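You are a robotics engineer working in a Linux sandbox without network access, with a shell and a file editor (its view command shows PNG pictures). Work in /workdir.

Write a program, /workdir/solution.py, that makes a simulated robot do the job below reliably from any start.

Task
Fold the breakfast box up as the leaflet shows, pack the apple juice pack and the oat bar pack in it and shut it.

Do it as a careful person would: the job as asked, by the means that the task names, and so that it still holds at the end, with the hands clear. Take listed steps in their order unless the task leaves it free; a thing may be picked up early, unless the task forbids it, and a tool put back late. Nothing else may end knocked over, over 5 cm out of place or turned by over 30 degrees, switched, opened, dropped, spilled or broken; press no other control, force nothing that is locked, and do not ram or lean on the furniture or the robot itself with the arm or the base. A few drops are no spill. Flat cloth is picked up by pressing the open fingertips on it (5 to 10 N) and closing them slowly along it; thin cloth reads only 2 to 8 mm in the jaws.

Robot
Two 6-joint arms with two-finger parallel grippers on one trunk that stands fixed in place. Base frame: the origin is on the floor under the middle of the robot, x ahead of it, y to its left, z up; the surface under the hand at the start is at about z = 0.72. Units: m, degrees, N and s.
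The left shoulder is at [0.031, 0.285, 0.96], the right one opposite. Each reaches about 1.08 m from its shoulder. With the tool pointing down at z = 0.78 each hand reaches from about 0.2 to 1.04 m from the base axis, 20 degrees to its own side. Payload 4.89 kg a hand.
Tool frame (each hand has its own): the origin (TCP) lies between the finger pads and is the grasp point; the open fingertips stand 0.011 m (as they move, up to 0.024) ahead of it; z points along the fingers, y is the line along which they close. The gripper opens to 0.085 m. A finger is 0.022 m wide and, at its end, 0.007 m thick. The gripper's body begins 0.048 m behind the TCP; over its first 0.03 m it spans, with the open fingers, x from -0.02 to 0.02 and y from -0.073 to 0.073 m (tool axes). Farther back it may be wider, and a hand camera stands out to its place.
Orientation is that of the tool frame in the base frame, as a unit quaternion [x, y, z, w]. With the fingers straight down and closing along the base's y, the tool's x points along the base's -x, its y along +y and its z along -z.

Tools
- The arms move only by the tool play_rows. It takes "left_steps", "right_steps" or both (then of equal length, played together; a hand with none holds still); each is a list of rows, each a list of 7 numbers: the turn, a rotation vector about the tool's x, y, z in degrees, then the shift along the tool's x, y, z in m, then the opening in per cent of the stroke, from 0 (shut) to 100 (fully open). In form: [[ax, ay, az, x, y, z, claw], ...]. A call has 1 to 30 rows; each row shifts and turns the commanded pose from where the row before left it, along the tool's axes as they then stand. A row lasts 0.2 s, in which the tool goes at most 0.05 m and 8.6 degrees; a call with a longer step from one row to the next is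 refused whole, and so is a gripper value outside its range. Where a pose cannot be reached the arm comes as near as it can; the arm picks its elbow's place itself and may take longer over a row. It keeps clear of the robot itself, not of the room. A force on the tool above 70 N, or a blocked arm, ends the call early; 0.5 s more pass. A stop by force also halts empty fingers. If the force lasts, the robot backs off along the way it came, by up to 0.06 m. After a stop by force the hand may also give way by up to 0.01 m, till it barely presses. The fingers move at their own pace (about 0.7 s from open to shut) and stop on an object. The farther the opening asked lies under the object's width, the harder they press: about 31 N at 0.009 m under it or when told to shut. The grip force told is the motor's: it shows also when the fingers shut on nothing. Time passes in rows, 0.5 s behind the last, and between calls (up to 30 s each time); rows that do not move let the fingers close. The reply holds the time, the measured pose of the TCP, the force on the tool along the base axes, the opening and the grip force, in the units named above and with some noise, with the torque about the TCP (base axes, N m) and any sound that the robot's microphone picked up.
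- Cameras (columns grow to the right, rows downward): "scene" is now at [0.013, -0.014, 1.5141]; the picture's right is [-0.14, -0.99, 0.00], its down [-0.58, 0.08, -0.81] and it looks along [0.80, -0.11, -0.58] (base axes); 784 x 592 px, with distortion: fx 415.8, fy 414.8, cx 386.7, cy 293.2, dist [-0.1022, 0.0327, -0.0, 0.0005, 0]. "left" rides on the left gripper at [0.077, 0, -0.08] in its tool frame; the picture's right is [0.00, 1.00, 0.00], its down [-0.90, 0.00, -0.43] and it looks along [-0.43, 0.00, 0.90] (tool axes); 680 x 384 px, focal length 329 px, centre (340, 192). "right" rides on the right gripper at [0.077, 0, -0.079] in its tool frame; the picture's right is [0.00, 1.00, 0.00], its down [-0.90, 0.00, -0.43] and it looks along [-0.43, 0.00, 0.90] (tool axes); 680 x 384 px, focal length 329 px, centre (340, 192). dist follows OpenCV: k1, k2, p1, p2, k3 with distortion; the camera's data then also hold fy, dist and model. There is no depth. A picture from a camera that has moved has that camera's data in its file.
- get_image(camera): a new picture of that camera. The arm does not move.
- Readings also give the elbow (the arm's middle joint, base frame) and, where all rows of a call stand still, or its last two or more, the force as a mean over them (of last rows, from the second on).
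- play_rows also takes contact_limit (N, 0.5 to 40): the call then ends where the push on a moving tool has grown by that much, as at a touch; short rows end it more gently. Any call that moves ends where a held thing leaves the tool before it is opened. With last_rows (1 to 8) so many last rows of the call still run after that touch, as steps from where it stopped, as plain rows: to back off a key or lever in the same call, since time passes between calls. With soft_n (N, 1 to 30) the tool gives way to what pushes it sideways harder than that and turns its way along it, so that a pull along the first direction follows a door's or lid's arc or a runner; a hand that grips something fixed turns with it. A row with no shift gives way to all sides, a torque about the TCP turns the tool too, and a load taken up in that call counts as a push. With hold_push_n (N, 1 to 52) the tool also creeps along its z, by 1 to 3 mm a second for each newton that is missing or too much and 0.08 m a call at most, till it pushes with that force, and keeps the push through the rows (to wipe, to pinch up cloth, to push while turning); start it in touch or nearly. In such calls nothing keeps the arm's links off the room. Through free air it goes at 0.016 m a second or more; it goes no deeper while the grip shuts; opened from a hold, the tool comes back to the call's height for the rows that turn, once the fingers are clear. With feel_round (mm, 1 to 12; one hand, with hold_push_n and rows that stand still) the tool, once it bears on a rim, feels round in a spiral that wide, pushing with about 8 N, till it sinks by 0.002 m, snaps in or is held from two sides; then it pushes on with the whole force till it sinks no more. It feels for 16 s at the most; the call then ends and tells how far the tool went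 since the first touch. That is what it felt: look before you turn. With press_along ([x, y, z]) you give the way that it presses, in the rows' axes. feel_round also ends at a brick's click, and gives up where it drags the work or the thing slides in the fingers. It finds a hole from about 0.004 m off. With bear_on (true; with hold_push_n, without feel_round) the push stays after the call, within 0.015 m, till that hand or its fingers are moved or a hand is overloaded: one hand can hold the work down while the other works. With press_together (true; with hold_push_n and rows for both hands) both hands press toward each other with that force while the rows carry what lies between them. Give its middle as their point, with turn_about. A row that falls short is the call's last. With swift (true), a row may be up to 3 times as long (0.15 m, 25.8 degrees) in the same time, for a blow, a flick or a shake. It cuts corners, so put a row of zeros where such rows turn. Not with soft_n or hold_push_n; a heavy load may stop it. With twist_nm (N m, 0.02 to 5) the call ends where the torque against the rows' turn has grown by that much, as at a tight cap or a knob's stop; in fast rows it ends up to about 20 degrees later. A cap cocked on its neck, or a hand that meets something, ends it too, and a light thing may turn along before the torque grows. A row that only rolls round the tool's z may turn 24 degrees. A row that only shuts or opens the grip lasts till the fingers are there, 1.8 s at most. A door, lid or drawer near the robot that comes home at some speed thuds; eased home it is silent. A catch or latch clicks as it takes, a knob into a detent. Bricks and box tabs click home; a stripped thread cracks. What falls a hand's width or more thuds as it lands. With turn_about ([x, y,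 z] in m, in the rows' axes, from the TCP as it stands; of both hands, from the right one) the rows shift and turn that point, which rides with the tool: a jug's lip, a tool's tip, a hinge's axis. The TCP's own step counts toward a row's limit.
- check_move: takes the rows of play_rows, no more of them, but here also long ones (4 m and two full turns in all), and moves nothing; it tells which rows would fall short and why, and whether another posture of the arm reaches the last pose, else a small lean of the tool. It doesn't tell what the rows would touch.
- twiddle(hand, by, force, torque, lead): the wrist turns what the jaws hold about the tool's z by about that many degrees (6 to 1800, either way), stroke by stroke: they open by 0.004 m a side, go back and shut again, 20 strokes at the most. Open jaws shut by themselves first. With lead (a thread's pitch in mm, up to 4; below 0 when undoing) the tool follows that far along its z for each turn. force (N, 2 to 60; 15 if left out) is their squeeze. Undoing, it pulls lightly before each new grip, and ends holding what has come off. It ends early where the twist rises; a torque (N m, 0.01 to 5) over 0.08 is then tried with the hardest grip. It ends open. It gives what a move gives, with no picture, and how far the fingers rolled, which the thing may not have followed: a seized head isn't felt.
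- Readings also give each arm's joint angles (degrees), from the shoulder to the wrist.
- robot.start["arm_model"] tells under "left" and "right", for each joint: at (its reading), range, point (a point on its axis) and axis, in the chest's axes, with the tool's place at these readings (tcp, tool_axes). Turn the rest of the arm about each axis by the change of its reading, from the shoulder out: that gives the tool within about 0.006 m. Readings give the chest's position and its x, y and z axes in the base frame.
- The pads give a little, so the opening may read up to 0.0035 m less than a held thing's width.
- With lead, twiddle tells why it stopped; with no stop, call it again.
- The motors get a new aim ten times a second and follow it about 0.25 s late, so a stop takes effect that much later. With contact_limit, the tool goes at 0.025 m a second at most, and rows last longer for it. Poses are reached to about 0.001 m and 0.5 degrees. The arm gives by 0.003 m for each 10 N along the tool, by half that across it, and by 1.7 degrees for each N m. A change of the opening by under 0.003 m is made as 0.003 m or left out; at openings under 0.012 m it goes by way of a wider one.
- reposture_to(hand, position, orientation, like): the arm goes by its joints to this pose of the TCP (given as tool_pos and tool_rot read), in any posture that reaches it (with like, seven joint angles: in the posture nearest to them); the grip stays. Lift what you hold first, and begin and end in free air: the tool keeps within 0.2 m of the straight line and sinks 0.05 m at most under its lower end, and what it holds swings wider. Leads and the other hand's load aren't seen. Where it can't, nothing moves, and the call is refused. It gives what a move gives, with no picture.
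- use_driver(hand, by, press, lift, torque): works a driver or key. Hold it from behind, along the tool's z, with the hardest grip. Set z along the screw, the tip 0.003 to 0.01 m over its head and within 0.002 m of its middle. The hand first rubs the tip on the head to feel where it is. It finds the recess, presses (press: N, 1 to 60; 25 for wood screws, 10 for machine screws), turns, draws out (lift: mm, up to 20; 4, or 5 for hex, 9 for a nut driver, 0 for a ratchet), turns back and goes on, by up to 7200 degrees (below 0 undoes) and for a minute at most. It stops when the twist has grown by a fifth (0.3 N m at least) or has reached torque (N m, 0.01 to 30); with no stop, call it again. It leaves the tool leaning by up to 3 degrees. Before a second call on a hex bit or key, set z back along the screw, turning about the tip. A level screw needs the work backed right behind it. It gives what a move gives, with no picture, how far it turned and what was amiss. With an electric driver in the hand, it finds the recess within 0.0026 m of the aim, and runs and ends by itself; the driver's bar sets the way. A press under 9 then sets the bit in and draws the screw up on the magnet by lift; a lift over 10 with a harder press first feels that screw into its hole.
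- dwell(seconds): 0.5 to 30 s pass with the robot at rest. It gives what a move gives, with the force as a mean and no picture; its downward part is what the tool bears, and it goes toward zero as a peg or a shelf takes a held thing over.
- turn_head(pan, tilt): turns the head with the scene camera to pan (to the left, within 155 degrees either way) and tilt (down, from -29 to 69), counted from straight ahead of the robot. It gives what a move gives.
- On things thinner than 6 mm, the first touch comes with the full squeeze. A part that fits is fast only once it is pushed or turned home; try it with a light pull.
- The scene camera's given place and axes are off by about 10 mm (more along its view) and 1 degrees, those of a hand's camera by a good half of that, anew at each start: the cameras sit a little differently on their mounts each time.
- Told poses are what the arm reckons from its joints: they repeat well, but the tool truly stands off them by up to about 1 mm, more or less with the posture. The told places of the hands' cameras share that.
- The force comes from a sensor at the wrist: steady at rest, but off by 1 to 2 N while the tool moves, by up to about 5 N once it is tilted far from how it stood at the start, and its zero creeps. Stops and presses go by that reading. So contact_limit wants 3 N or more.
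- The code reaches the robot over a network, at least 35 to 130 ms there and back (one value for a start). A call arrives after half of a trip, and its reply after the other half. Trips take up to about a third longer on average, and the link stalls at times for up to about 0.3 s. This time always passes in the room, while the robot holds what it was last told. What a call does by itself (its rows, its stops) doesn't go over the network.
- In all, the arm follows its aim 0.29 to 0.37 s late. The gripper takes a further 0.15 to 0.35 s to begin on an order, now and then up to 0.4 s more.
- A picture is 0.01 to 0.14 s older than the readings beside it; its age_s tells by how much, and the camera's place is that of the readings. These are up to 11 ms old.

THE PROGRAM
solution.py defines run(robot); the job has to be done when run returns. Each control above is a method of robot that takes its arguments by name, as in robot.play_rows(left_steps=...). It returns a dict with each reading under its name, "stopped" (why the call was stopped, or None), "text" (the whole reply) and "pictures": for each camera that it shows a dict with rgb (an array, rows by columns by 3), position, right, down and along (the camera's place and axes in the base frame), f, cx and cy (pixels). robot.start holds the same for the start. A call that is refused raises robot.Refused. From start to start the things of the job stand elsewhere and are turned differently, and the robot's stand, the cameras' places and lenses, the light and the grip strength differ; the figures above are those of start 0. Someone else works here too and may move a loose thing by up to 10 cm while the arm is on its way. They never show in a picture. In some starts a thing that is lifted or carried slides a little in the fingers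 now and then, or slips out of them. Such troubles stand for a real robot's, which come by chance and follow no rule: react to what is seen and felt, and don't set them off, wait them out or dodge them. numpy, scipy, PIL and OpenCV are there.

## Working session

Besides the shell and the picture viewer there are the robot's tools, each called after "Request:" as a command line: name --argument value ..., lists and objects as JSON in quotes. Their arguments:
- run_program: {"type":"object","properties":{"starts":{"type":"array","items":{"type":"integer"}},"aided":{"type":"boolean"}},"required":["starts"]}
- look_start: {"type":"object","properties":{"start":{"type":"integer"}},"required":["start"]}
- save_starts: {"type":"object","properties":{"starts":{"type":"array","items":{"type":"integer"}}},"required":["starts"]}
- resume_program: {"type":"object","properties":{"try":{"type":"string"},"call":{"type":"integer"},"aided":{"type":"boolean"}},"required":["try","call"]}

Start 0 reads:
t: 0.0
left_tool_pos: [0.6679, 0.1515, 1.0054]
left_tool_rot: [0.0, 1.0, 0.0, 0.0]
left_wrist_force: [0.0, 0.0, 0.0]
left_moment: [0.0, 0.0, 0.0]
left_width: 0.0851
left_gripper_force: 0.0
left_joint angles: [12.2, 23.9, 0.0, 81.1, 105.0, 90.0, 12.2]
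left_elbow: [0.2271, 0.377, 1.3489]
right_tool_pos: [0.5552, -0.3505, 1.0106]
right_tool_rot: [0.0, 1.0, 0.0, 0.0]
right_wrist_force: [0.0, 0.0, 0.0]
right_moment: [0.0, 0.0, 0.0]
right_width: 0.0851
right_gripper_force: 0.1
right_joint angles: [-7.5, 1.7, 0.0, 108.0, 109.7, 90.0, -7.6]
right_elbow: [0.0731, -0.4149, 1.3849]
chest position: [-0.0001, -0.0002, 0.9599]
chest axes: [[1.0, -0.0002, 0.0], [0.0002, 1.0, 0.0], [0.0, 0.0, 1.0]]
head pan, tilt: [-8.0, 35.6]
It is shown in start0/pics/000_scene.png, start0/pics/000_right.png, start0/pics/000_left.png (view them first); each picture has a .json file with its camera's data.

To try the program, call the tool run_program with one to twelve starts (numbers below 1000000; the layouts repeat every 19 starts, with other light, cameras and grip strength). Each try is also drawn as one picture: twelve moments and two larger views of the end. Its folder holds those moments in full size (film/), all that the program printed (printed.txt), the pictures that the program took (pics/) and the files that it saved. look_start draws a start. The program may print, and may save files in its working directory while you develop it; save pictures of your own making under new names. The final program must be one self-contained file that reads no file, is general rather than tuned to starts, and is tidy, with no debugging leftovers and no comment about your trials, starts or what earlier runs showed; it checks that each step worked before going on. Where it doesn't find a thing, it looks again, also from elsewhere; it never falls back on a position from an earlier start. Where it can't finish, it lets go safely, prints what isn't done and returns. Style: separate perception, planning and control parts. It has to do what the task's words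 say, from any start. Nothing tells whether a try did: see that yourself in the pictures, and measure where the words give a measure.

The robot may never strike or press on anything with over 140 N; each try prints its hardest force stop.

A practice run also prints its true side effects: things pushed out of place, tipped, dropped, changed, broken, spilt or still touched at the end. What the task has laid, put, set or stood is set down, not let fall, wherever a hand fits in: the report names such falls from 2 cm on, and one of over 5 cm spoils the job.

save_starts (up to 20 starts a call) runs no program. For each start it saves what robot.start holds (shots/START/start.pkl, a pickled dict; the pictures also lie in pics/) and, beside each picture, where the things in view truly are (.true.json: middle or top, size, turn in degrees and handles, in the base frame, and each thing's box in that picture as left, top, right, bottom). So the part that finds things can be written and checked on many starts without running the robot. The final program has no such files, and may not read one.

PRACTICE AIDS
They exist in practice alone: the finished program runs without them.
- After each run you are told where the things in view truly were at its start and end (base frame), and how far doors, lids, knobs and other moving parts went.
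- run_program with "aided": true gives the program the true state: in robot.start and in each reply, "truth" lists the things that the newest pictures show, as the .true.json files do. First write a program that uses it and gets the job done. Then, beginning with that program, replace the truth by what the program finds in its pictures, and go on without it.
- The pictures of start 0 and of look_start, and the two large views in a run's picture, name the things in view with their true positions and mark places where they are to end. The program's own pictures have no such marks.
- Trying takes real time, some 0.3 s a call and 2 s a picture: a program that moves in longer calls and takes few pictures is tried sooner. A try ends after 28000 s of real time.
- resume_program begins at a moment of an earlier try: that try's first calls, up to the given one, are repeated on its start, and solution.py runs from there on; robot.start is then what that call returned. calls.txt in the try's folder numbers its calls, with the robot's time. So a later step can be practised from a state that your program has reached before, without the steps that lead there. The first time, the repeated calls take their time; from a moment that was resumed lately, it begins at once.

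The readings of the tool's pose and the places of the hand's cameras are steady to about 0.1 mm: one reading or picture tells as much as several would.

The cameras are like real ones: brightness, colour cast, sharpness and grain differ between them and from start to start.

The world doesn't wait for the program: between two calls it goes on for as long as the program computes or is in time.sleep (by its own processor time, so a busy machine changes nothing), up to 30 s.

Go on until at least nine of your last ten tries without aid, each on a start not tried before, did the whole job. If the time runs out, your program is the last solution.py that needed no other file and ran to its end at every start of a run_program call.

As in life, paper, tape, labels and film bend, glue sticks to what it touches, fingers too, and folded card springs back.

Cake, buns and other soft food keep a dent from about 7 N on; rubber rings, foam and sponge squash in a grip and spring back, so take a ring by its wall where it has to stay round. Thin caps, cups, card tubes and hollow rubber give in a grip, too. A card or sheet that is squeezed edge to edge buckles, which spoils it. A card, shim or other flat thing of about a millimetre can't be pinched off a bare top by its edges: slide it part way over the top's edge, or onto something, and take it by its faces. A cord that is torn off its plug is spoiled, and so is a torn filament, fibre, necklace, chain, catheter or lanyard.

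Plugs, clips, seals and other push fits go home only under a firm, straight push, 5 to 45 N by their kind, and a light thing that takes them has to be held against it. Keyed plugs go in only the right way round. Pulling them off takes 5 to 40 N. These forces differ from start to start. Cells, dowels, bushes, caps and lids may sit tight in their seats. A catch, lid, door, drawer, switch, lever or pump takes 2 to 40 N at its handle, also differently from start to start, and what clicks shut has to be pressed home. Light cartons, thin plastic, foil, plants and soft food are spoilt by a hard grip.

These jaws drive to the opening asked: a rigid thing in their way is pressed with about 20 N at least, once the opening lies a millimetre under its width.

```bash
cd /workdir && ls -laR . | head -50 && cat start0/pics/*.json && nproc && free -g && python3 -c "import numpy, scipy, cv2, PIL; print(numpy.__version__, scipy.__version__, cv2.__version__, PIL.__version__)"; pip list 2>/dev/null
```

```text
.:
total 16
drwxr-xr-x  4 agent agent 4096 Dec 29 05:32 .
drwxr-xr-x 22 root  root  4096 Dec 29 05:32 ..
drwxr-xr-x  2 agent agent 4096 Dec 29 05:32 pics
drwxr-xr-x  3 agent agent 4096 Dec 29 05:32 start0

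./pics:
total 8
drwxr-xr-x 2 agent agent 4096 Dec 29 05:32 .
drwxr-xr-x 4 agent agent 4096 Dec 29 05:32 ..

./start0:
total 12
drwxr-xr-x 3 agent agent 4096 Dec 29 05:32 .
drwxr-xr-x 4 agent agent 4096 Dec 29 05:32 ..
drwxr-xr-x 2 agent agent 4096 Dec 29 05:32 pics

./start0/pics:
total 1552
drwxr-xr-x 2 agent agent   4096 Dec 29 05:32 .
drwxr-xr-x 3 agent agent   4096 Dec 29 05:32 ..
-rw-r--r-- 1 agent agent    196 Jan  1  1970 000_left.json
-rw-r--r-- 1 agent agent 385263 Jan  1  1970 000_left.png
-rw-r--r-- 1 agent agent    193 Jan  1  1970 000_right.json
-rw-r--r-- 1 agent agent 357081 Jan  1  1970 000_right.png
-rw-r--r-- 1 agent agent    272 Jan  1  1970 000_scene.json
-rw-r--r-- 1 agent agent 818439 Jan  1  1970 000_scene.png
{"position": [0.591, 0.1507, 1.0851], "right": [0.0014, 1.0, -0.0003], "down": [0.9022, -0.0011, 0.4312], "along": [0.4312, -0.0009, -0.9022], "f": 329.2, "cx": 340.0, "cy": 192.0, "age_s": 0.034}{"position": [0.4787, -0.351, 1.0901], "right": [0.0, 1.0, -0.0009], "down": [0.9024, 0.0003, 0.4309], "along": [0.4309, -0.0009, -0.9024], "f": 329.2, "cx": 340.0, "cy": 192.0, "age_s": 0.027}{"position": [0.013, -0.014, 1.5141], "right": [-0.14, -0.9902, 0.0], "down": [-0.5769, 0.0816, -0.8127], "along": [0.8047, -0.1138, -0.5826], "f": 415.8, "cx": 386.7, "cy": 293.2, "fy": 414.8, "dist": [-0.1022, 0.0327, -0.0, 0.0005, 0], "model": "radial", "age_s": 0.053}2
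               total        used        free      shared  buff/cache   available
Mem:               3           0           3           0           0           3
Swap:              0           0           0
2.3.5 1.16.1 4.12.0 12.3.0
```

View /workdir/start0/pics/000_scene.png

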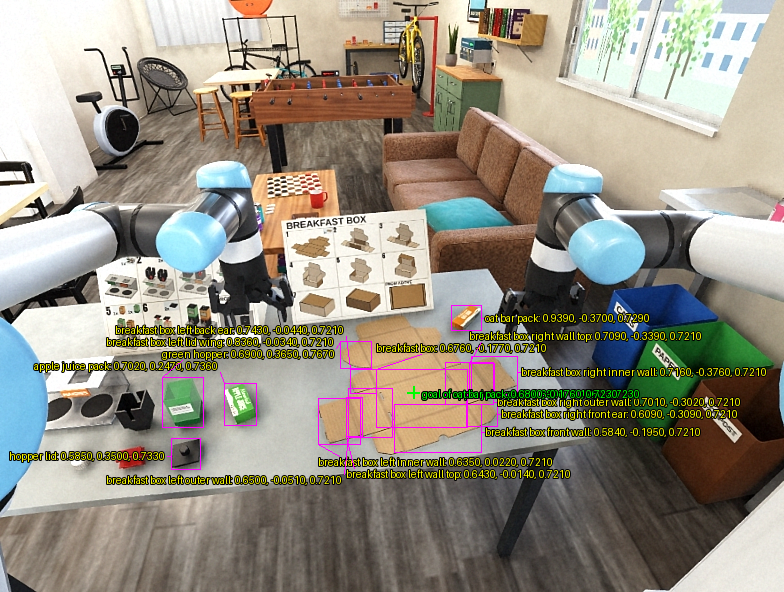

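View /workdir/start0/pics/000_right.png

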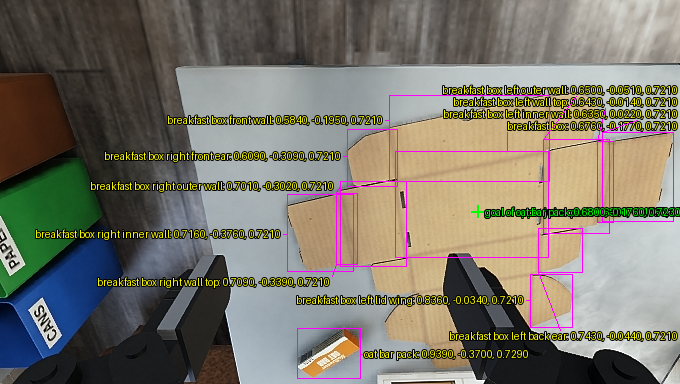

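View /workdir/start0/pics/000_left.png

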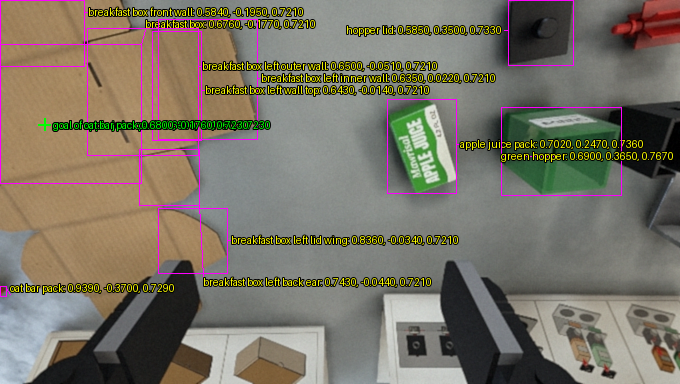

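Request:
save_starts --starts '[0,1,2,3,4,5,6,7,8,9,10,11,12,13,14,15,16,17,18]'

```text
shots/0: start.pkl, pics/000_scene.true.json, pics/000_right.true.json, pics/000_left.true.json
shots/1: start.pkl, pics/000_scene.true.json, pics/000_right.true.json, pics/000_left.true.json
shots/2: start.pkl, pics/000_scene.true.json, pics/000_right.true.json, pics/000_left.true.json
shots/3: start.pkl, pics/000_scene.true.json, pics/000_right.true.json, pics/000_left.true.json
shots/4: start.pkl, pics/000_scene.true.json, pics/000_right.true.json, pics/000_left.true.json
shots/5: start.pkl, pics/000_scene.true.json, pics/000_right.true.json, pics/000_left.true.json
shots/6: start.pkl, pics/000_scene.true.json, pics/000_right.true.json, pics/000_left.true.json
shots/7: start.pkl, pics/000_scene.true.json, pics/000_right.true.json, pics/000_left.true.json
shots/8: start.pkl, pics/000_scene.true.json, pics/000_right.true.json, pics/000_left.true.json
shots/9: start.pkl, pics/000_scene.true.json, pics/000_right.true.json, pics/000_left.true.json
shots/10: start.pkl, pics/000_scene.true.json, pics/000_right.true.json, pics/000_left.true.json
shots/11: start.pkl, pics/000_scene.true.json, pics/000_right.true.json, pics/000_left.true.json
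shots/12: start.pkl, pics/000_scene.true.json, pics/000_right.true.json, pics/000_left.true.json
shots/13: start.pkl, pics/000_scene.true.json, pics/000_right.true.json, pics/000_left.true.json
shots/14: start.pkl, pics/000_scene.true.json, pics/000_right.true.json, pics/000_left.true.json
shots/15: start.pkl, pics/000_scene.true.json, pics/000_right.true.json, pics/000_left.true.json
shots/16: start.pkl, pics/000_scene.true.json, pics/000_right.true.json, pics/000_left.true.json
shots/17: start.pkl, pics/000_scene.true.json, pics/000_right.true.json, pics/000_left.true.json
shots/18: start.pkl, pics/000_scene.true.json, pics/000_right.true.json, pics/000_left.true.json
```

```bash
cd /workdir && ls -R shots/0; cat shots/0/pics/000_scene.true.json; echo; cat shots/0/pics/000_right.true.json; echo; python3 -c "
import pickle
d=pickle.load(open('shots/0/start.pkl','rb'))
for k,v in d.items():
    if k=='pictures':
        for c,p in v.items(): print(c,{a:(b if a!='rgb' else b.shape) for a,b in p.items()})
    else: print(k,':',v)
"
```

```text
shots/0:
pics
start.pkl

shots/0/pics:
000_left.json
000_left.png
000_left.true.json
000_right.json
000_right.png
000_right.true.json
000_scene.json
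000_scene.png
000_scene.true.json
{"time_s": 0.0, "things": [{"name": "breakfast box", "centre": [0.676, -0.177, 0.721], "size": [0.186, 0.118, 0.003], "yaw": -78.0, "tilt": 0, "foot_top_z": [0.72, 0.723], "box": [376, 369, 467, 427]}, {"name": "apple juice pack", "centre": [0.702, 0.247, 0.736], "size": [0.088, 0.047, 0.032], "yaw": -157.0, "tilt": 0, "foot_top_z": [0.72, 0.752], "box": [224, 383, 256, 425]}, {"name": "breakfast box inside", "top": [0.68, -0.176, 0.723], "size": [0.142, 0.091], "yaw": -78.0}, {"name": "oat bar pack", "centre": [0.939, -0.37, 0.729], "size": [0.104, 0.038, 0.018], "yaw": -48.0, "tilt": 0, "foot_top_z": [0.72, 0.738], "box": [451, 305, 481, 330]}, {"name": "breakfast box right front ear", "centre": [0.609, -0.309, 0.721], "handles": [[0.617, -0.328, 0.721]], "moves": "turns", "axis": [-0.98, -0.2, 0.0], "pivot": [0.601, -0.284, 0.721], "now": -0.0, "shut_open": [90.0, 0.0], "box": [466, 398, 497, 426]}, {"name": "breakfast box left inner wall", "centre": [0.635, 0.022, 0.721], "handles": [[0.63, 0.048, 0.721]], "moves": "turns", "axis": [0.98, 0.2, 0.0], "pivot": [0.642, -0.011, 0.721], "now": 0.0, "shut_open": [90.0, 0.0], "box": [318, 398, 360, 444]}, {"name": "green hopper", "centre": [0.69, 0.365, 0.767], "size": [0.056, 0.056, 0.095], "yaw": -83.0, "tilt": 0, "foot_top_z": [0.72, 0.815], "box": [162, 377, 203, 427]}, {"name": "breakfast box right outer wall", "centre": [0.701, -0.302, 0.721], "moves": "turns", "axis": [-0.98, -0.2, 0.0], "pivot": [0.694, -0.268, 0.721], "now": -0.0, "shut_open": [90.0, 0.0], "box": [445, 362, 493, 404]}, {"name": "breakfast box right wall top", "centre": [0.709, -0.339, 0.721], "moves": "turns", "axis": [-0.98, -0.2, 0.0], "pivot": [0.708, -0.336, 0.721], "now": 0.0, "shut_open": [90.0, 0.0], "box":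 [469, 363, 494, 395]}, {"name": "breakfast box front wall", "centre": [0.584, -0.195, 0.721], "moves": "turns", "axis": [-0.2, 0.98, 0.0], "pivot": [0.618, -0.188, 0.721], "now": 0.0, "shut_open": [90.0, 0.0], "box": [394, 404, 481, 452]}, {"name": "breakfast box left wall top", "centre": [0.643, -0.014, 0.721], "moves": "turns", "axis": [0.98, 0.2, 0.0], "pivot": [0.643, -0.018, 0.721], "now": 0.0, "shut_open": [90.0, 0.0], "box": [346, 397, 362, 436]}, {"name": "breakfast box right inner wall", "centre": [0.716, -0.376, 0.721], "handles": [[0.722, -0.401, 0.721]], "moves": "turns", "axis": [-0.98, -0.2, 0.0], "pivot": [0.71, -0.342, 0.721], "now": 0.0, "shut_open": [90.0, 0.0], "box": [471, 356, 517, 394]}, {"name": "breakfast box left outer wall", "centre": [0.65, -0.051, 0.721], "moves": "turns", "axis": [0.98, 0.2, 0.0], "pivot": [0.657, -0.085, 0.721], "now": -0.0, "shut_open": [90.0, 0.0], "box": [348, 388, 392, 437]}, {"name": "hopper lid", "centre": [0.585, 0.35, 0.733], "size": [0.056, 0.056, 0.026], "yaw": -80.0, "tilt": 0, "foot_top_z": [0.72, 0.745], "box": [171, 438, 200, 469]}, {"name": "breakfast box left back ear", "centre": [0.743, -0.044, 0.721], "handles": [[0.735, -0.025, 0.721]], "moves": "turns", "axis": [0.98, 0.2, 0.0], "pivot": [0.75, -0.07, 0.721], "now": 0.0, "shut_open": [90.0, 0.0], "box": [350, 369, 376, 393]}, {"name": "breakfast box left lid wing", "centre": [0.836, -0.034, 0.721], "handles": [[0.842, -0.006, 0.721]], "moves": "turns", "axis": [0.98, 0.2, 0.0], "pivot": [0.839, -0.06, 0.721], "now": 0.0, "shut_open": [90.0, 0.0], "box": [340, 341, 371, 368]}]}
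{"time_s": 0.0, "things": [{"name": "breakfast box", "centre": [0.676, -0.177, 0.721], "size": [0.186, 0.118, 0.003], "yaw": -78.0, "tilt": 0, "foot_top_z": [0.72, 0.723], "box": [395, 151, 548, 257]}, {"name": "apple juice pack", "centre": [0.702, 0.247, 0.736], "size": [0.088, 0.047, 0.032], "yaw": -157.0, "tilt": 0, "foot_top_z": [0.72, 0.752]}, {"name": "breakfast box inside", "top": [0.68, -0.176, 0.723], "size": [0.142, 0.091], "yaw": -78.0}, {"name": "oat bar pack", "centre": [0.939, -0.37, 0.729], "size": [0.104, 0.038, 0.018], "yaw": -48.0, "tilt": 0, "foot_top_z": [0.72, 0.738], "box": [297, 328, 360, 378]}, {"name": "breakfast box right front ear", "centre": [0.609, -0.309, 0.721], "handles": [[0.617, -0.328, 0.721]], "moves": "turns", "axis": [-0.98, -0.2, 0.0], "pivot": [0.601, -0.284, 0.721], "now": -0.0, "shut_open": [90.0, 0.0], "box": [347, 129, 397, 186]}, {"name": "breakfast box left inner wall", "centre": [0.635, 0.022, 0.721], "handles": [[0.63, 0.048, 0.721]], "moves": "turns", "axis": [0.98, 0.2, 0.0], "pivot": [0.642, -0.011, 0.721], "now": 0.0, "shut_open": [90.0, 0.0], "box": [602, 132, 673, 221]}, {"name": "green hopper", "centre": [0.69, 0.365, 0.767], "size": [0.056, 0.056, 0.095], "yaw": -83.0, "tilt": 0, "foot_top_z": [0.72, 0.815]}, {"name": "breakfast box right outer wall", "centre": [0.701, -0.302, 0.721], "moves": "turns", "axis": [-0.98, -0.2, 0.0], "pivot": [0.694, -0.268, 0.721], "now": -0.0, "shut_open": [90.0, 0.0], "box": [340, 181, 406, 266]}, {"name": "breakfast box right wall top", "centre": [0.709, -0.339, 0.721], "moves": "turns", "axis": [-0.98, -0.2, 0.0], "pivot": [0.708, -0.336, 0.721], "now": 0.0, "shut_open": [90.0, 0.0], "box": [336, 193, 357, 264]}, {"name": "breakfast box front wall", "centre": [0.584, -0.195, 0.721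], "moves": "turns", "axis": [-0.2, 0.98, 0.0], "pivot": [0.618, -0.188, 0.721], "now": 0.0, "shut_open": [90.0, 0.0], "box": [389, 95, 549, 181]}, {"name": "breakfast box left wall top", "centre": [0.643, -0.014, 0.721], "moves": "turns", "axis": [0.98, 0.2, 0.0], "pivot": [0.643, -0.018, 0.721], "now": 0.0, "shut_open": [90.0, 0.0], "box": [597, 141, 613, 222]}, {"name": "breakfast box right inner wall", "centre": [0.716, -0.376, 0.721], "handles": [[0.722, -0.401, 0.721]], "moves": "turns", "axis": [-0.98, -0.2, 0.0], "pivot": [0.71, -0.342, 0.721], "now": 0.0, "shut_open": [90.0, 0.0], "box": [287, 194, 353, 271]}, {"name": "breakfast box left outer wall", "centre": [0.65, -0.051, 0.721], "moves": "turns", "axis": [0.98, 0.2, 0.0], "pivot": [0.657, -0.085, 0.721], "now": -0.0, "shut_open": [90.0, 0.0], "box": [543, 139, 609, 233]}, {"name": "hopper lid", "centre": [0.585, 0.35, 0.733], "size": [0.056, 0.056, 0.026], "yaw": -80.0, "tilt": 0, "foot_top_z": [0.72, 0.745]}, {"name": "breakfast box left back ear", "centre": [0.743, -0.044, 0.721], "handles": [[0.735, -0.025, 0.721]], "moves": "turns", "axis": [0.98, 0.2, 0.0], "pivot": [0.75, -0.07, 0.721], "now": 0.0, "shut_open": [90.0, 0.0], "box": [538, 228, 582, 272]}, {"name": "breakfast box left lid wing", "centre": [0.836, -0.034, 0.721], "handles": [[0.842, -0.006, 0.721]], "moves": "turns", "axis": [0.98, 0.2, 0.0], "pivot": [0.839, -0.06, 0.721], "now": 0.0, "shut_open": [90.0, 0.0], "box": [530, 274, 572, 327]}]}
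stopped : None
text : t: 0.0
left_tool_pos: [0.6679, 0.1515, 1.0054]
left_tool_rot: [0.0, 1.0, 0.0, 0.0]
left_wrist_force: [0.0, 0.0, 0.0]
left_moment: [0.0, 0.0, 0.0]
left_width: 0.0851
left_gripper_force: 0.0
left_joint angles: [12.2, 23.9, 0.0, 81.1, 105.0, 90.0, 12.2]
left_elbow: [0.2271, 0.377, 1.3489]
right_tool_pos: [0.5552, -0.3505, 1.0106]
right_tool_rot: [0.0, 1.0, 0.0, 0.0]
right_wrist_force: [0.0, 0.0, 0.0]
right_moment: [0.0, 0.0, 0.0]
right_width: 0.0851
right_gripper_force: 0.1
right_joint angles: [-7.5, 1.7, 0.0, 108.0, 109.7, 90.0, -7.6]
right_elbow: [0.0731, -0.4149, 1.3849]
chest position: [-0.0001, -0.0002, 0.9599]
chest axes: [[1.0, -0.0002, 0.0], [0.0002, 1.0, 0.0], [0.0, 0.0, 1.0]]
head pan, tilt: [-8.0, 35.6]
t : 0.0
left_tool_pos : [0.6679, 0.1515, 1.0054]
left_tool_rot : [0.0, 1.0, 0.0, 0.0]
left_wrist_force : [0.0, 0.0, 0.0]
left_moment : [0.0, 0.0, 0.0]
left_width : 0.0851
left_gripper_force : 0.0
left_joint angles : [12.2, 23.9, 0.0, 81.1, 105.0, 90.0, 12.2]
left_elbow : [0.2271, 0.377, 1.3489]
right_tool_pos : [0.5552, -0.3505, 1.0106]
right_tool_rot : [0.0, 1.0, 0.0, 0.0]
right_wrist_force : [0.0, 0.0, 0.0]
right_moment : [0.0, 0.0, 0.0]
right_width : 0.0851
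right_gripper_force : 0.1
right_joint angles : [-7.5, 1.7, 0.0, 108.0, 109.7, 90.0, -7.6]
right_elbow : [0.0731, -0.4149, 1.3849]
chest position : [-0.0001, -0.0002, 0.9599]
chest axes : [[1.0, -0.0002, 0.0], [0.0002, 1.0, 0.0], [0.0, 0.0, 1.0]]
head pan, tilt : [-8.0, 35.6]
scene {'position': array([ 0.013 , -0.014 ,  1.5141]), 'right': array([-0.14  , -0.9902,  0.    ]), 'down': array([-0.5769,  0.0816, -0.8127]), 'along': array([ 0.8047, -0.1138, -0.5826]), 'f': 415.8, 'cx': 386.7, 'cy': 293.2, 'fy': 414.8, 'dist': array([-0.1022,  0.0327, -0.    ,  0.0005,  0.    ]), 'model': 'radial', 'age_s': 0.053, 'rgb': (592, 784, 3)}
right {'position': array([ 0.4787, -0.351 ,  1.0901]), 'right': array([ 0.e+00,  1.e+00, -9.e-04]), 'down': array([9.024e-01, 3.000e-04, 4.309e-01]), 'along': array([ 4.309e-01, -9.000e-04, -9.024e-01]), 'f': 329.2, 'cx': 340.0, 'cy': 192.0, 'age_s': 0.027, 'rgb': (384, 680, 3)}
left {'position': array([0.591 , 0.1507, 1.0851]), 'right': array([ 1.4e-03,  1.0e+00, -3.0e-04]), 'down': array([ 0.9022, -0.0011,  0.4312]), 'along': array([ 4.312e-01, -9.000e-04, -9.022e-01]), 'f': 329.2, 'cx': 340.0, 'cy': 192.0, 'age_s': 0.034, 'rgb': (384, 680, 3)}
arm_model : {'left': {'at': [12.2, 23.86, 0.0, 81.1, 104.99, 90.03, 12.17], 'range': [[-170.0, 170.0], [-95.0, 112.0], [0.0, 0.0], [2.0, 164.0], [-66.0, 273.0], [-170.0, 170.0], [-175.0, 175.0]], 'point': [[0.06, 0.42, 0.0], [0.0308, 0.2851, 0.0], [0.0308, 0.2851, 0.0], [0.2266, 0.3768, 0.3887], [0.5967, 0.2968, 0.2874], [0.5699, 0.1727, 0.2874], [0.6677, 0.1516, 0.1874]], 'axis': [[0.0, 0.0, -1.0], [0.2113, 0.9774, 0.0], [0.0, 0.0, 0.0], [0.2113, 0.9774, 0.0], [-0.2113, -0.9774, 0.0], [0.9774, -0.2113, 0.0003], [-0.0004, -0.0004, 1.0]], 'slides': [False, False, False, False, False, False, False], 'tcp': [0.6677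, 0.1516, 0.0454], 'tool_axes': [[-1.0, 0.0005, -0.0004], [0.0005, 1.0, 0.0004], [0.0004, 0.0004, -1.0]]}, 'right': {'at': [-7.55, 1.7, 0.0, 108.01, 109.72, 89.99, -7.59], 'range': [[-170.0, 170.0], [-95.0, 112.0], [0.0, 0.0], [2.0, 164.0], [-66.0, 273.0], [-170.0, 170.0], [-175.0, 175.0]], 'point': [[0.06, -0.42, 0.0], [0.0781, -0.2832, 0.0], [0.0781, -0.2832, 0.0], [0.0734, -0.4147, 0.4248], [0.4393, -0.4632, 0.2926], [0.4559, -0.3373, 0.2926], [0.5551, -0.3504, 0.1926]], 'axis': [[0.0, 0.0, 1.0], [0.1313, 0.9913, 0.0], [0.0, 0.0, 0.0], [0.1313, 0.9913, 0.0], [-0.1313, -0.9913, 0.0], [-0.9913, 0.1313, -0.0001], [0.0001, 0.0001, -1.0]], 'slides': [False, False, False, False, False, False, False], 'tcp': [0.5551, -0.3504, 0.0506], 'tool_axes': [[-1.0, -0.0007, -0.0001], [-0.0007, 1.0, 0.0001], [0.0001, 0.0001, -1.0]]}}
```

```bash
cd /workdir && mkdir -p tmp && python3 -c "
import json,glob
for s in range(19):
    d=json.load(open(f'shots/{s}/pics/000_scene.true.json'))
    print('== start',s)
    for t in d['things']:
        if 'size' in t: print('  ',t['name'],t.get('centre',t.get('top')),t['size'],t['yaw'],t.get('tilt'),t.get('foot_top_z'))
    print('   moving:',[t['name'].replace('breakfast box ','') for t in d['things'] if 'size' not in t])
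"
python3 -c "
from PIL import Image
import numpy as np
for k in range(0,19,4):
    ims=[Image.open(f'shots/{s}/pics/000_scene.png') for s in range(k,min(19,k+4))]
    W=Image.new('RGB',(784*2,592*2))
    for i,im in enumerate(ims): W.paste(im,((i%2)*784,(i//2)*592))
    W.save(f'tmp/scenes{k}.png')
"
```

```text
== start 0
   breakfast box [0.676, -0.177, 0.721] [0.186, 0.118, 0.003] -78.0 0 [0.72, 0.723]
   apple juice pack [0.702, 0.247, 0.736] [0.088, 0.047, 0.032] -157.0 0 [0.72, 0.752]
   breakfast box inside [0.68, -0.176, 0.723] [0.142, 0.091] -78.0 None None
   oat bar pack [0.939, -0.37, 0.729] [0.104, 0.038, 0.018] -48.0 0 [0.72, 0.738]
   green hopper [0.69, 0.365, 0.767] [0.056, 0.056, 0.095] -83.0 0 [0.72, 0.815]
   hopper lid [0.585, 0.35, 0.733] [0.056, 0.056, 0.026] -80.0 0 [0.72, 0.745]
   moving: ['right front ear', 'left inner wall', 'right outer wall', 'right wall top', 'front wall', 'left wall top', 'right inner wall', 'left outer wall', 'left back ear', 'left lid wing']
== start 1
   breakfast box [0.774, -0.029, 0.721] [0.186, 0.118, 0.003] 152.0 0 [0.72, 0.723]
   apple juice pack [0.794, 0.243, 0.736] [0.088, 0.047, 0.032] 140.0 0 [0.72, 0.752]
   breakfast box inside [0.772, -0.033, 0.723] [0.142, 0.091] 152.0 None None
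   oat bar pack [0.883, -0.34, 0.729] [0.104, 0.038, 0.018] 172.0 0 [0.72, 0.738]
   hopper lid [0.635, 0.4, 0.733] [0.056, 0.056, 0.026] -80.0 0 [0.72, 0.745]
   green hopper [0.74, 0.415, 0.767] [0.056, 0.056, 0.095] -83.0 0 [0.72, 0.815]
   moving: ['tuck flap', 'right inner wall', 'right front ear', 'right wall top', 'right outer wall', 'lid', 'left lid wing', 'right lid wing', 'front wall', 'right back ear']
== start 2
   breakfast box [0.569, 0.065, 0.721] [0.186, 0.118, 0.003] -102.0 0 [0.72, 0.723]
   apple juice pack [0.725, 0.303, 0.736] [0.088, 0.047, 0.032] 83.0 0 [0.72, 0.752]
   breakfast box inside [0.572, 0.064, 0.723] [0.142, 0.091] -102.0 None None
   oat bar pack [0.853, -0.128, 0.729] [0.104, 0.038, 0.018] 166.0 0 [0.72, 0.738]
   green hopper [0.64, 0.515, 0.767] [0.056, 0.056, 0.095] -83.0 0 [0.72, 0.815]
   moving: ['right inner wall', 'right back ear', 'right wall top', 'left front ear', 'left inner wall', 'left wall top', 'right lid wing', 'left outer wall', 'right outer wall', 'left back ear', 'front wall']
== start 3
   breakfast box [0.626, 0.136, 0.721] [0.186, 0.118, 0.003] -88.0 0 [0.72, 0.723]
   apple juice pack [0.742, 0.36, 0.736] [0.088, 0.047, 0.032] 171.0 0 [0.72, 0.752]
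   breakfast box inside [0.63, 0.136, 0.723] [0.142, 0.091] -88.0 None None
   oat bar pack [0.782, -0.174, 0.729] [0.104, 0.038, 0.018] -166.0 0 [0.72, 0.738]
   green hopper [0.69, 0.565, 0.767] [0.056, 0.056, 0.095] -83.0 0 [0.72, 0.815]
   hopper lid [0.585, 0.55, 0.733] [0.056, 0.056, 0.026] -80.0 0 [0.72, 0.745]
   moving: ['right inner wall', 'left inner wall', 'left wall top', 'right wall top', 'left outer wall', 'left front ear', 'right outer wall', 'right front ear', 'left back ear', 'right back ear']
== start 4
   breakfast box [0.636, 0.121, 0.721] [0.186, 0.118, 0.003] -58.0 0 [0.72, 0.723]
   apple juice pack [0.729, 0.4, 0.736] [0.088, 0.047, 0.032] -26.0 0 [0.72, 0.752]
   breakfast box inside [0.639, 0.123, 0.723] [0.142, 0.091] -58.0 None None
   oat bar pack [0.648, -0.206, 0.729] [0.104, 0.038, 0.018] -173.0 0 [0.72, 0.738]
   paddle wheel [0.581, 0.653, 0.738] [0.04, 0.036, 0.078] 8.0 90 [0.72, 0.756]
   hopper lid [0.585, 0.55, 0.733] [0.056, 0.056, 0.026] -80.0 0 [0.72, 0.745]
   chute [0.68, 0.67, 0.762] [0.056, 0.056, 0.084] -85.0 0 [0.72, 0.804]
   green hopper [0.69, 0.565, 0.767] [0.056, 0.056, 0.095] -83.0 0 [0.72, 0.815]
   moving: ['right front ear', 'front wall', 'right wall top', 'right inner wall', 'right outer wall']
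== start 5
   breakfast box [0.687, -0.039, 0.721] [0.186, 0.118, 0.003] -89.0 0 [0.72, 0.723]
   apple juice pack [0.734, 0.388, 0.736] [0.088, 0.047, 0.032] -99.0 0 [0.72, 0.752]
   breakfast box inside [0.691, -0.039, 0.723] [0.142, 0.091] -89.0 None None
   oat bar pack [0.843, -0.302, 0.729] [0.104, 0.038, 0.018] -100.0 0 [0.72, 0.738]
   hopper lid [0.585, 0.5, 0.733] [0.056, 0.056, 0.026] -80.0 0 [0.72, 0.745]
   moving: ['left inner wall', 'left wall top', 'left front ear', 'right inner wall', 'left outer wall', 'right wall top', 'right front ear', 'right outer wall', 'left back ear', 'right back ear', 'front wall']
== start 6
   breakfast box [0.628, 0.075, 0.721] [0.186, 0.118, 0.003] -93.0 0 [0.72, 0.723]
   apple juice pack [0.676, 0.404, 0.736] [0.088, 0.047, 0.032] 17.0 0 [0.72, 0.752]
   breakfast box inside [0.632, 0.074, 0.723] [0.142, 0.091] -93.0 None None
   oat bar pack [0.888, -0.26, 0.729] [0.104, 0.038, 0.018] -136.0 0 [0.72, 0.738]
   green hopper [0.64, 0.515, 0.767] [0.056, 0.056, 0.095] -83.0 0 [0.72, 0.815]
   hopper lid [0.535, 0.5, 0.733] [0.056, 0.056, 0.026] -80.0 0 [0.72, 0.745]
   chute [0.63, 0.62, 0.762] [0.056, 0.056, 0.084] -85.0 0 [0.72, 0.804]
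   paddle wheel [0.531, 0.603, 0.738] [0.04, 0.036, 0.078] 8.0 90 [0.72, 0.756]
   moving: ['left inner wall', 'left wall top', 'left front ear', 'left outer wall', 'left back ear', 'front wall', 'left lid wing', 'back wall']
== start 7
   breakfast box [0.634, -0.075, 0.721] [0.186, 0.118, 0.003] -66.0 0 [0.72, 0.723]
   apple juice pack [0.888, 0.182, 0.736] [0.088, 0.047, 0.032] 40.0 0 [0.72, 0.752]
   breakfast box inside [0.638, -0.073, 0.723] [0.142, 0.091] -66.0 None None
   oat bar pack [0.827, -0.408, 0.729] [0.104, 0.038, 0.018] 159.0 0 [0.72, 0.738]
   hopper lid [0.585, 0.4, 0.733] [0.056, 0.056, 0.026] -80.0 0 [0.72, 0.745]
   green hopper [0.69, 0.415, 0.767] [0.056, 0.056, 0.095] -83.0 0 [0.72, 0.815]
   moving: ['left inner wall', 'left wall top', 'right front ear', 'left outer wall', 'left back ear', 'left front ear', 'front wall', 'right wall top', 'right inner wall', 'right outer wall']
== start 8
   breakfast box [0.635, 0.081, 0.721] [0.186, 0.118, 0.003] -78.0 0 [0.72, 0.723]
   apple juice pack [0.915, 0.263, 0.736] [0.088, 0.047, 0.032] 177.0 0 [0.72, 0.752]
   breakfast box inside [0.639, 0.082, 0.723] [0.142, 0.091] -78.0 None None
   oat bar pack [0.94, -0.204, 0.729] [0.104, 0.038, 0.018] 28.0 0 [0.72, 0.738]
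   green hopper [0.69, 0.515, 0.767] [0.056, 0.056, 0.095] -83.0 0 [0.72, 0.815]
   moving: ['left wall top', 'left inner wall', 'right inner wall', 'left outer wall', 'left front ear', 'left back ear', 'right wall top', 'right outer wall', 'front wall', 'left lid wing', 'back wall']
== start 9
   breakfast box [0.641, -0.095, 0.721] [0.186, 0.118, 0.003] -82.0 0 [0.72, 0.723]
   apple juice pack [0.801, 0.162, 0.736] [0.088, 0.047, 0.032] -72.0 0 [0.72, 0.752]
   breakfast box inside [0.645, -0.095, 0.723] [0.142, 0.091] -82.0 None None
   oat bar pack [0.872, -0.292, 0.729] [0.104, 0.038, 0.018] -58.0 0 [0.72, 0.738]
   green hopper [0.69, 0.365, 0.767] [0.056, 0.056, 0.095] -83.0 0 [0.72, 0.815]
   hopper lid [0.585, 0.35, 0.733] [0.056, 0.056, 0.026] -80.0 0 [0.72, 0.745]
   moving: ['left inner wall', 'left wall top', 'right inner wall', 'left outer wall', 'right wall top', 'right outer wall', 'left front ear', 'left back ear', 'right front ear', 'right back ear']
== start 10
   breakfast box [0.715, 0.031, 0.721] [0.186, 0.118, 0.003] -89.0 0 [0.72, 0.723]
   apple juice pack [0.733, 0.367, 0.736] [0.088, 0.047, 0.032] -44.0 0 [0.72, 0.752]
   breakfast box inside [0.719, 0.031, 0.723] [0.142, 0.091] -89.0 None None
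   oat bar pack [0.674, -0.266, 0.729] [0.104, 0.038, 0.018] 162.0 0 [0.72, 0.738]
   hopper lid [0.635, 0.5, 0.733] [0.056, 0.056, 0.026] -80.0 0 [0.72, 0.745]
   green hopper [0.74, 0.515, 0.767] [0.056, 0.056, 0.095] -83.0 0 [0.72, 0.815]
   moving: ['right inner wall', 'left front ear', 'right wall top', 'right front ear', 'left inner wall', 'right outer wall', 'left wall top', 'left outer wall', 'right back ear', 'front wall']
== start 11
   breakfast box [0.64, -0.018, 0.721] [0.186, 0.118, 0.003] -122.0 0 [0.72, 0.723]
   apple juice pack [0.656, 0.258, 0.736] [0.088, 0.047, 0.032] 59.0 0 [0.72, 0.752]
   breakfast box inside [0.643, -0.02, 0.723] [0.142, 0.091] -122.0 None None
   oat bar pack [0.642, -0.334, 0.729] [0.104, 0.038, 0.018] -102.0 0 [0.72, 0.738]
   green hopper [0.64, 0.365, 0.767] [0.056, 0.056, 0.095] -83.0 0 [0.72, 0.815]
   hopper lid [0.535, 0.35, 0.733] [0.056, 0.056, 0.026] -80.0 0 [0.72, 0.745]
   chute [0.63, 0.47, 0.762] [0.056, 0.056, 0.084] -85.0 0 [0.72, 0.804]
   paddle wheel [0.531, 0.453, 0.738] [0.04, 0.036, 0.078] 8.0 90 [0.72, 0.756]
   moving: ['left front ear', 'left inner wall', 'left wall top', 'left outer wall', 'front wall', 'right inner wall', 'right back ear', 'right wall top']
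== start 12
   breakfast box [0.563, -0.037, 0.721] [0.186, 0.118, 0.003] -101.0 0 [0.72, 0.723]
   apple juice pack [0.744, 0.159, 0.736] [0.088, 0.047, 0.032] 26.0 0 [0.72, 0.752]
   breakfast box inside [0.567, -0.037, 0.723] [0.142, 0.091] -101.0 None None
   oat bar pack [0.686, -0.304, 0.729] [0.104, 0.038, 0.018] -50.0 0 [0.72, 0.738]
   moving: ['right inner wall', 'right wall top', 'right outer wall', 'right back ear', 'left inner wall', 'left wall top', 'left front ear', 'left outer wall', 'right front ear', 'right lid wing', 'left back ear', 'front wall']
== start 13
   breakfast box [0.674, 0.076, 0.721] [0.186, 0.118, 0.003] -56.0 0 [0.72, 0.723]
   apple juice pack [0.911, 0.388, 0.736] [0.088, 0.047, 0.032] 95.0 0 [0.72, 0.752]
   breakfast box inside [0.677, 0.078, 0.723] [0.142, 0.091] -56.0 None None
   oat bar pack [0.933, -0.168, 0.729] [0.104, 0.038, 0.018] 74.0 0 [0.72, 0.738]
   green hopper [0.74, 0.565, 0.767] [0.056, 0.056, 0.095] -83.0 0 [0.72, 0.815]
   hopper lid [0.635, 0.55, 0.733] [0.056, 0.056, 0.026] -80.0 0 [0.72, 0.745]
   paddle wheel [0.631, 0.653, 0.738] [0.04, 0.036, 0.078] 8.0 90 [0.72, 0.756]
   chute [0.73, 0.67, 0.762] [0.056, 0.056, 0.084] -85.0 0 [0.72, 0.804]
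   moving: ['left inner wall', 'left back ear', 'left lid wing', 'left wall top', 'left outer wall', 'lid', 'back wall', 'left front ear']
== start 14
   breakfast box [0.656, -0.115, 0.721] [0.186, 0.118, 0.003] -54.0 0 [0.72, 0.723]
   apple juice pack [0.775, 0.315, 0.736] [0.088, 0.047, 0.032] -174.0 0 [0.72, 0.752]
   breakfast box inside [0.659, -0.113, 0.723] [0.142, 0.091] -54.0 None None
   oat bar pack [0.853, -0.394, 0.729] [0.104, 0.038, 0.018] -92.0 0 [0.72, 0.738]
   green hopper [0.64, 0.415, 0.767] [0.056, 0.056, 0.095] -83.0 0 [0.72, 0.815]
   moving: ['left inner wall', 'right front ear', 'left wall top', 'left outer wall', 'left back ear', 'right inner wall', 'right wall top', 'right outer wall', 'left lid wing', 'left front ear', 'front wall']
== start 15
   breakfast box [0.632, 0.028, 0.721] [0.186, 0.118, 0.003] -99.0 0 [0.72, 0.723]
   apple juice pack [0.776, 0.306, 0.736] [0.088, 0.047, 0.032] -14.0 0 [0.72, 0.752]
   breakfast box inside [0.636, 0.027, 0.723] [0.142, 0.091] -99.0 None None
   oat bar pack [0.799, -0.281, 0.729] [0.104, 0.038, 0.018] 113.0 0 [0.72, 0.738]
   green hopper [0.69, 0.465, 0.767] [0.056, 0.056, 0.095] -83.0 0 [0.72, 0.815]
   hopper lid [0.585, 0.45, 0.733] [0.056, 0.056, 0.026] -80.0 0 [0.72, 0.745]
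   moving: ['left inner wall', 'left wall top', 'left outer wall', 'left front ear', 'left back ear', 'right inner wall', 'right wall top', 'front wall', 'left lid wing', 'right back ear']
== start 16
   breakfast box [0.664, -0.155, 0.721] [0.186, 0.118, 0.003] -67.0 0 [0.72, 0.723]
   apple juice pack [0.812, 0.211, 0.736] [0.088, 0.047, 0.032] -124.0 0 [0.72, 0.752]
   breakfast box inside [0.668, -0.153, 0.723] [0.142, 0.091] -67.0 None None
   oat bar pack [0.963, -0.402, 0.729] [0.104, 0.038, 0.018] -71.0 0 [0.72, 0.738]
   green hopper [0.74, 0.365, 0.767] [0.056, 0.056, 0.095] -83.0 0 [0.72, 0.815]
   hopper lid [0.635, 0.35, 0.733] [0.056, 0.056, 0.026] -80.0 0 [0.72, 0.745]
   paddle wheel [0.631, 0.453, 0.738] [0.04, 0.036, 0.078] 8.0 90 [0.72, 0.756]
   moving: ['right front ear', 'left inner wall', 'left wall top', 'front wall', 'left back ear', 'left outer wall', 'left lid wing', 'right outer wall', 'right wall top']
== start 17
   breakfast box [0.597, 0.054, 0.721] [0.186, 0.118, 0.003] -90.0 0 [0.72, 0.723]
   apple juice pack [0.688, 0.334, 0.736] [0.088, 0.047, 0.032] 81.0 0 [0.72, 0.752]
   breakfast box inside [0.601, 0.054, 0.723] [0.142, 0.091] -90.0 None None
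   oat bar pack [0.837, -0.156, 0.729] [0.104, 0.038, 0.018] 22.0 0 [0.72, 0.738]
   green hopper [0.64, 0.515, 0.767] [0.056, 0.056, 0.095] -83.0 0 [0.72, 0.815]
   hopper lid [0.535, 0.5, 0.733] [0.056, 0.056, 0.026] -80.0 0 [0.72, 0.745]
   chute [0.63, 0.62, 0.762] [0.056, 0.056, 0.084] -85.0 0 [0.72, 0.804]
   paddle wheel [0.531, 0.603, 0.738] [0.04, 0.036, 0.078] 8.0 90 [0.72, 0.756]
   moving: ['right inner wall', 'right wall top', 'left inner wall', 'right outer wall', 'left wall top', 'right back ear', 'right front ear', 'left outer wall']
== start 18
   breakfast box [0.541, 0.041, 0.721] [0.186, 0.118, 0.003] -93.0 0 [0.72, 0.723]
   apple juice pack [0.752, 0.25, 0.736] [0.088, 0.047, 0.032] -72.0 0 [0.72, 0.752]
   breakfast box inside [0.545, 0.041, 0.723] [0.142, 0.091] -93.0 None None
   oat bar pack [0.789, -0.306, 0.729] [0.104, 0.038, 0.018] 107.0 0 [0.72, 0.738]
   moving: ['right inner wall', 'right wall top', 'right outer wall', 'right back ear', 'right lid wing', 'left wall top', 'left outer wall', 'left inner wall', 'right front ear', 'left front ear', 'left back ear', 'front wall']
```

View /workdir/tmp/scenes0.png

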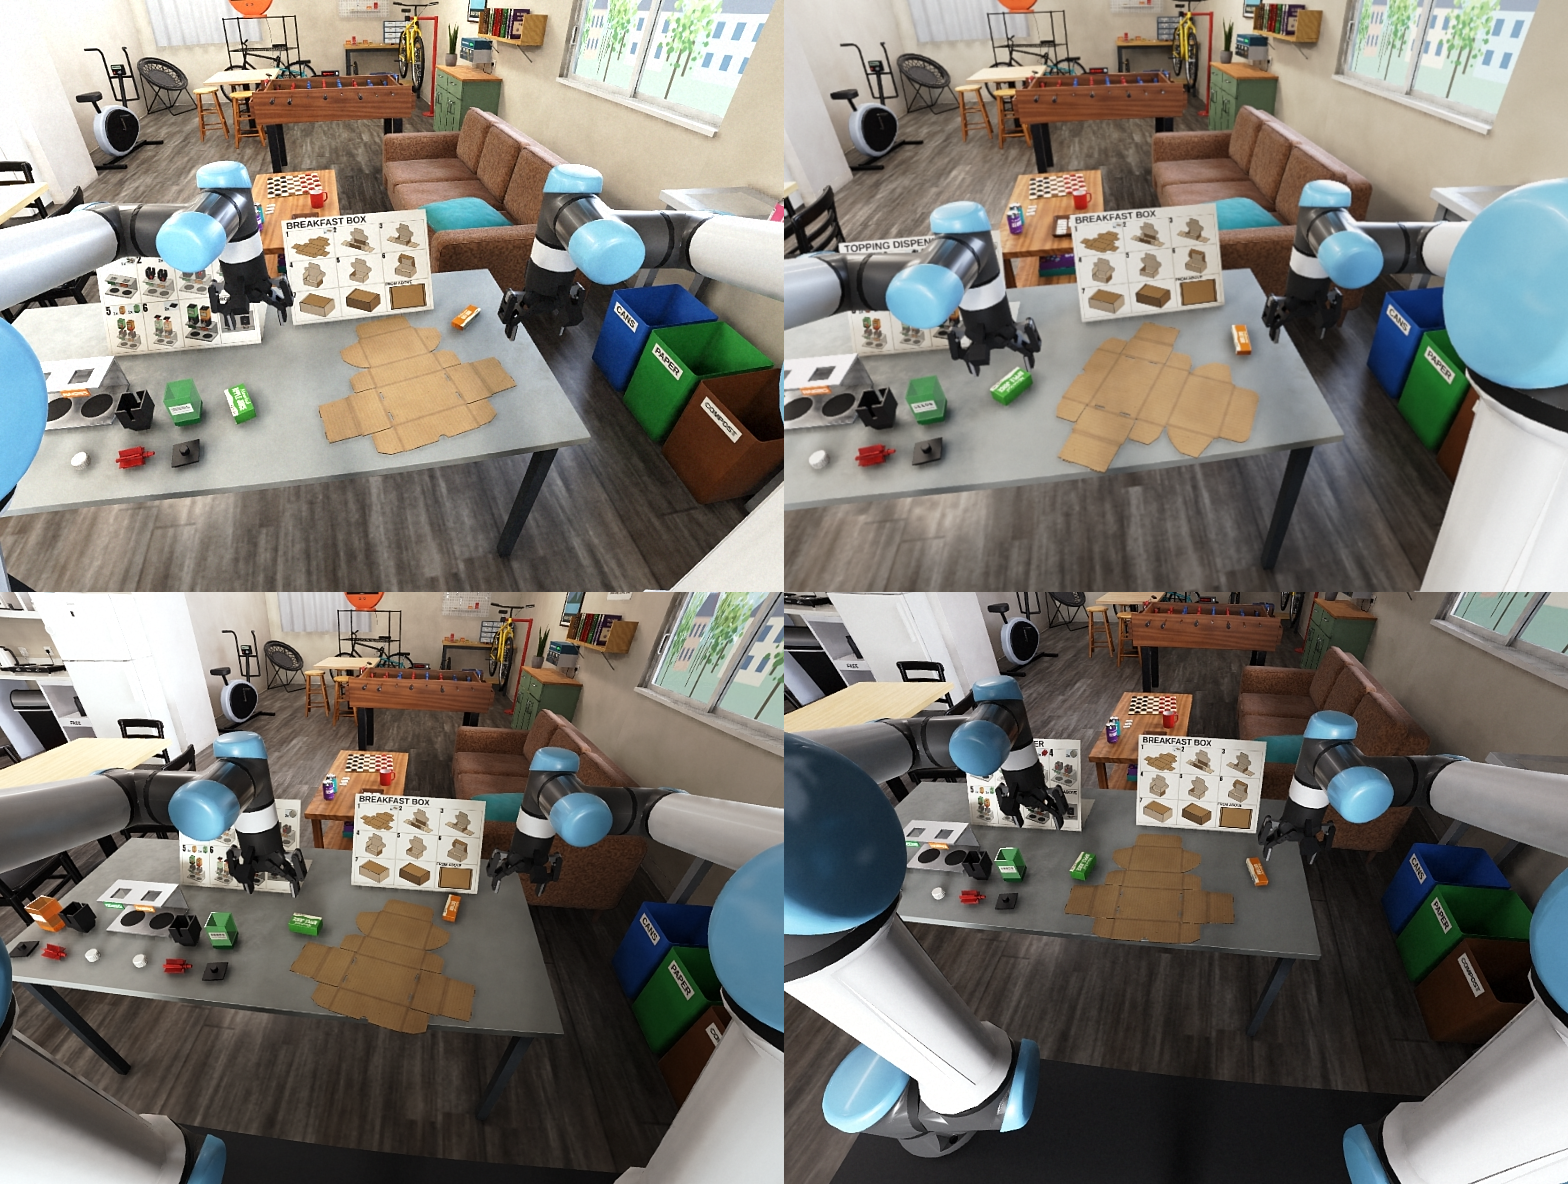

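```bash
cd /workdir && cat > tmp/top.py <<'EOF'
import pickle, numpy as np, cv2
def proj(p, P):
    d=P-p['position']
    x=d@p['right']; y=d@p['down']; z=d@p['along']
    x=x/z;y=y/z
    if 'dist' in p and p['dist'] is not None:
        k1,k2,p1,p2,k3=p['dist']; r2=x*x+y*y
        s=1+k1*r2+k2*r2*r2+k3*r2**3
        x,y=x*s+2*p1*x*y+p2*(r2+2*x*x), y*s+p1*(r2+2*y*y)+2*p2*x*y
    return p['cx']+p['f']*x, p['cy']+p.get('fy',p['f'])*y
def top(p,x0=0.35,x1=1.2,y0=-0.6,y1=0.7,res=0.0025,z=0.723):
    xs=np.arange(x1,x0,-res); ys=np.arange(y1,y0,-res)
    X,Y=np.meshgrid(xs,ys,indexing='ij')
    u,v=proj(p,np.stack([X,Y,np.full_like(X,z)],-1))
    return cv2.remap(p['rgb'],u.astype('f4'),v.astype('f4'),cv2.INTER_CUBIC)
if __name__=='__main__':
    ims=[]
    for s in range(19):
        d=pickle.load(open(f'shots/{s}/start.pkl','rb'))
        t=top(d['pictures']['scene']).copy()
        cv2.putText(t,str(s),(5,25),0,0.9,(255,255,0),2)
        ims.append(t)
    ims.append(np.zeros_like(ims[0]))
    W=np.vstack([np.hstack(ims[i*4:i*4+4]) for i in range(5)])
    cv2.imwrite('tmp/tops.png',W[...,::-1])
EOF
python3 tmp/top.py
```

```text
(no output)
```

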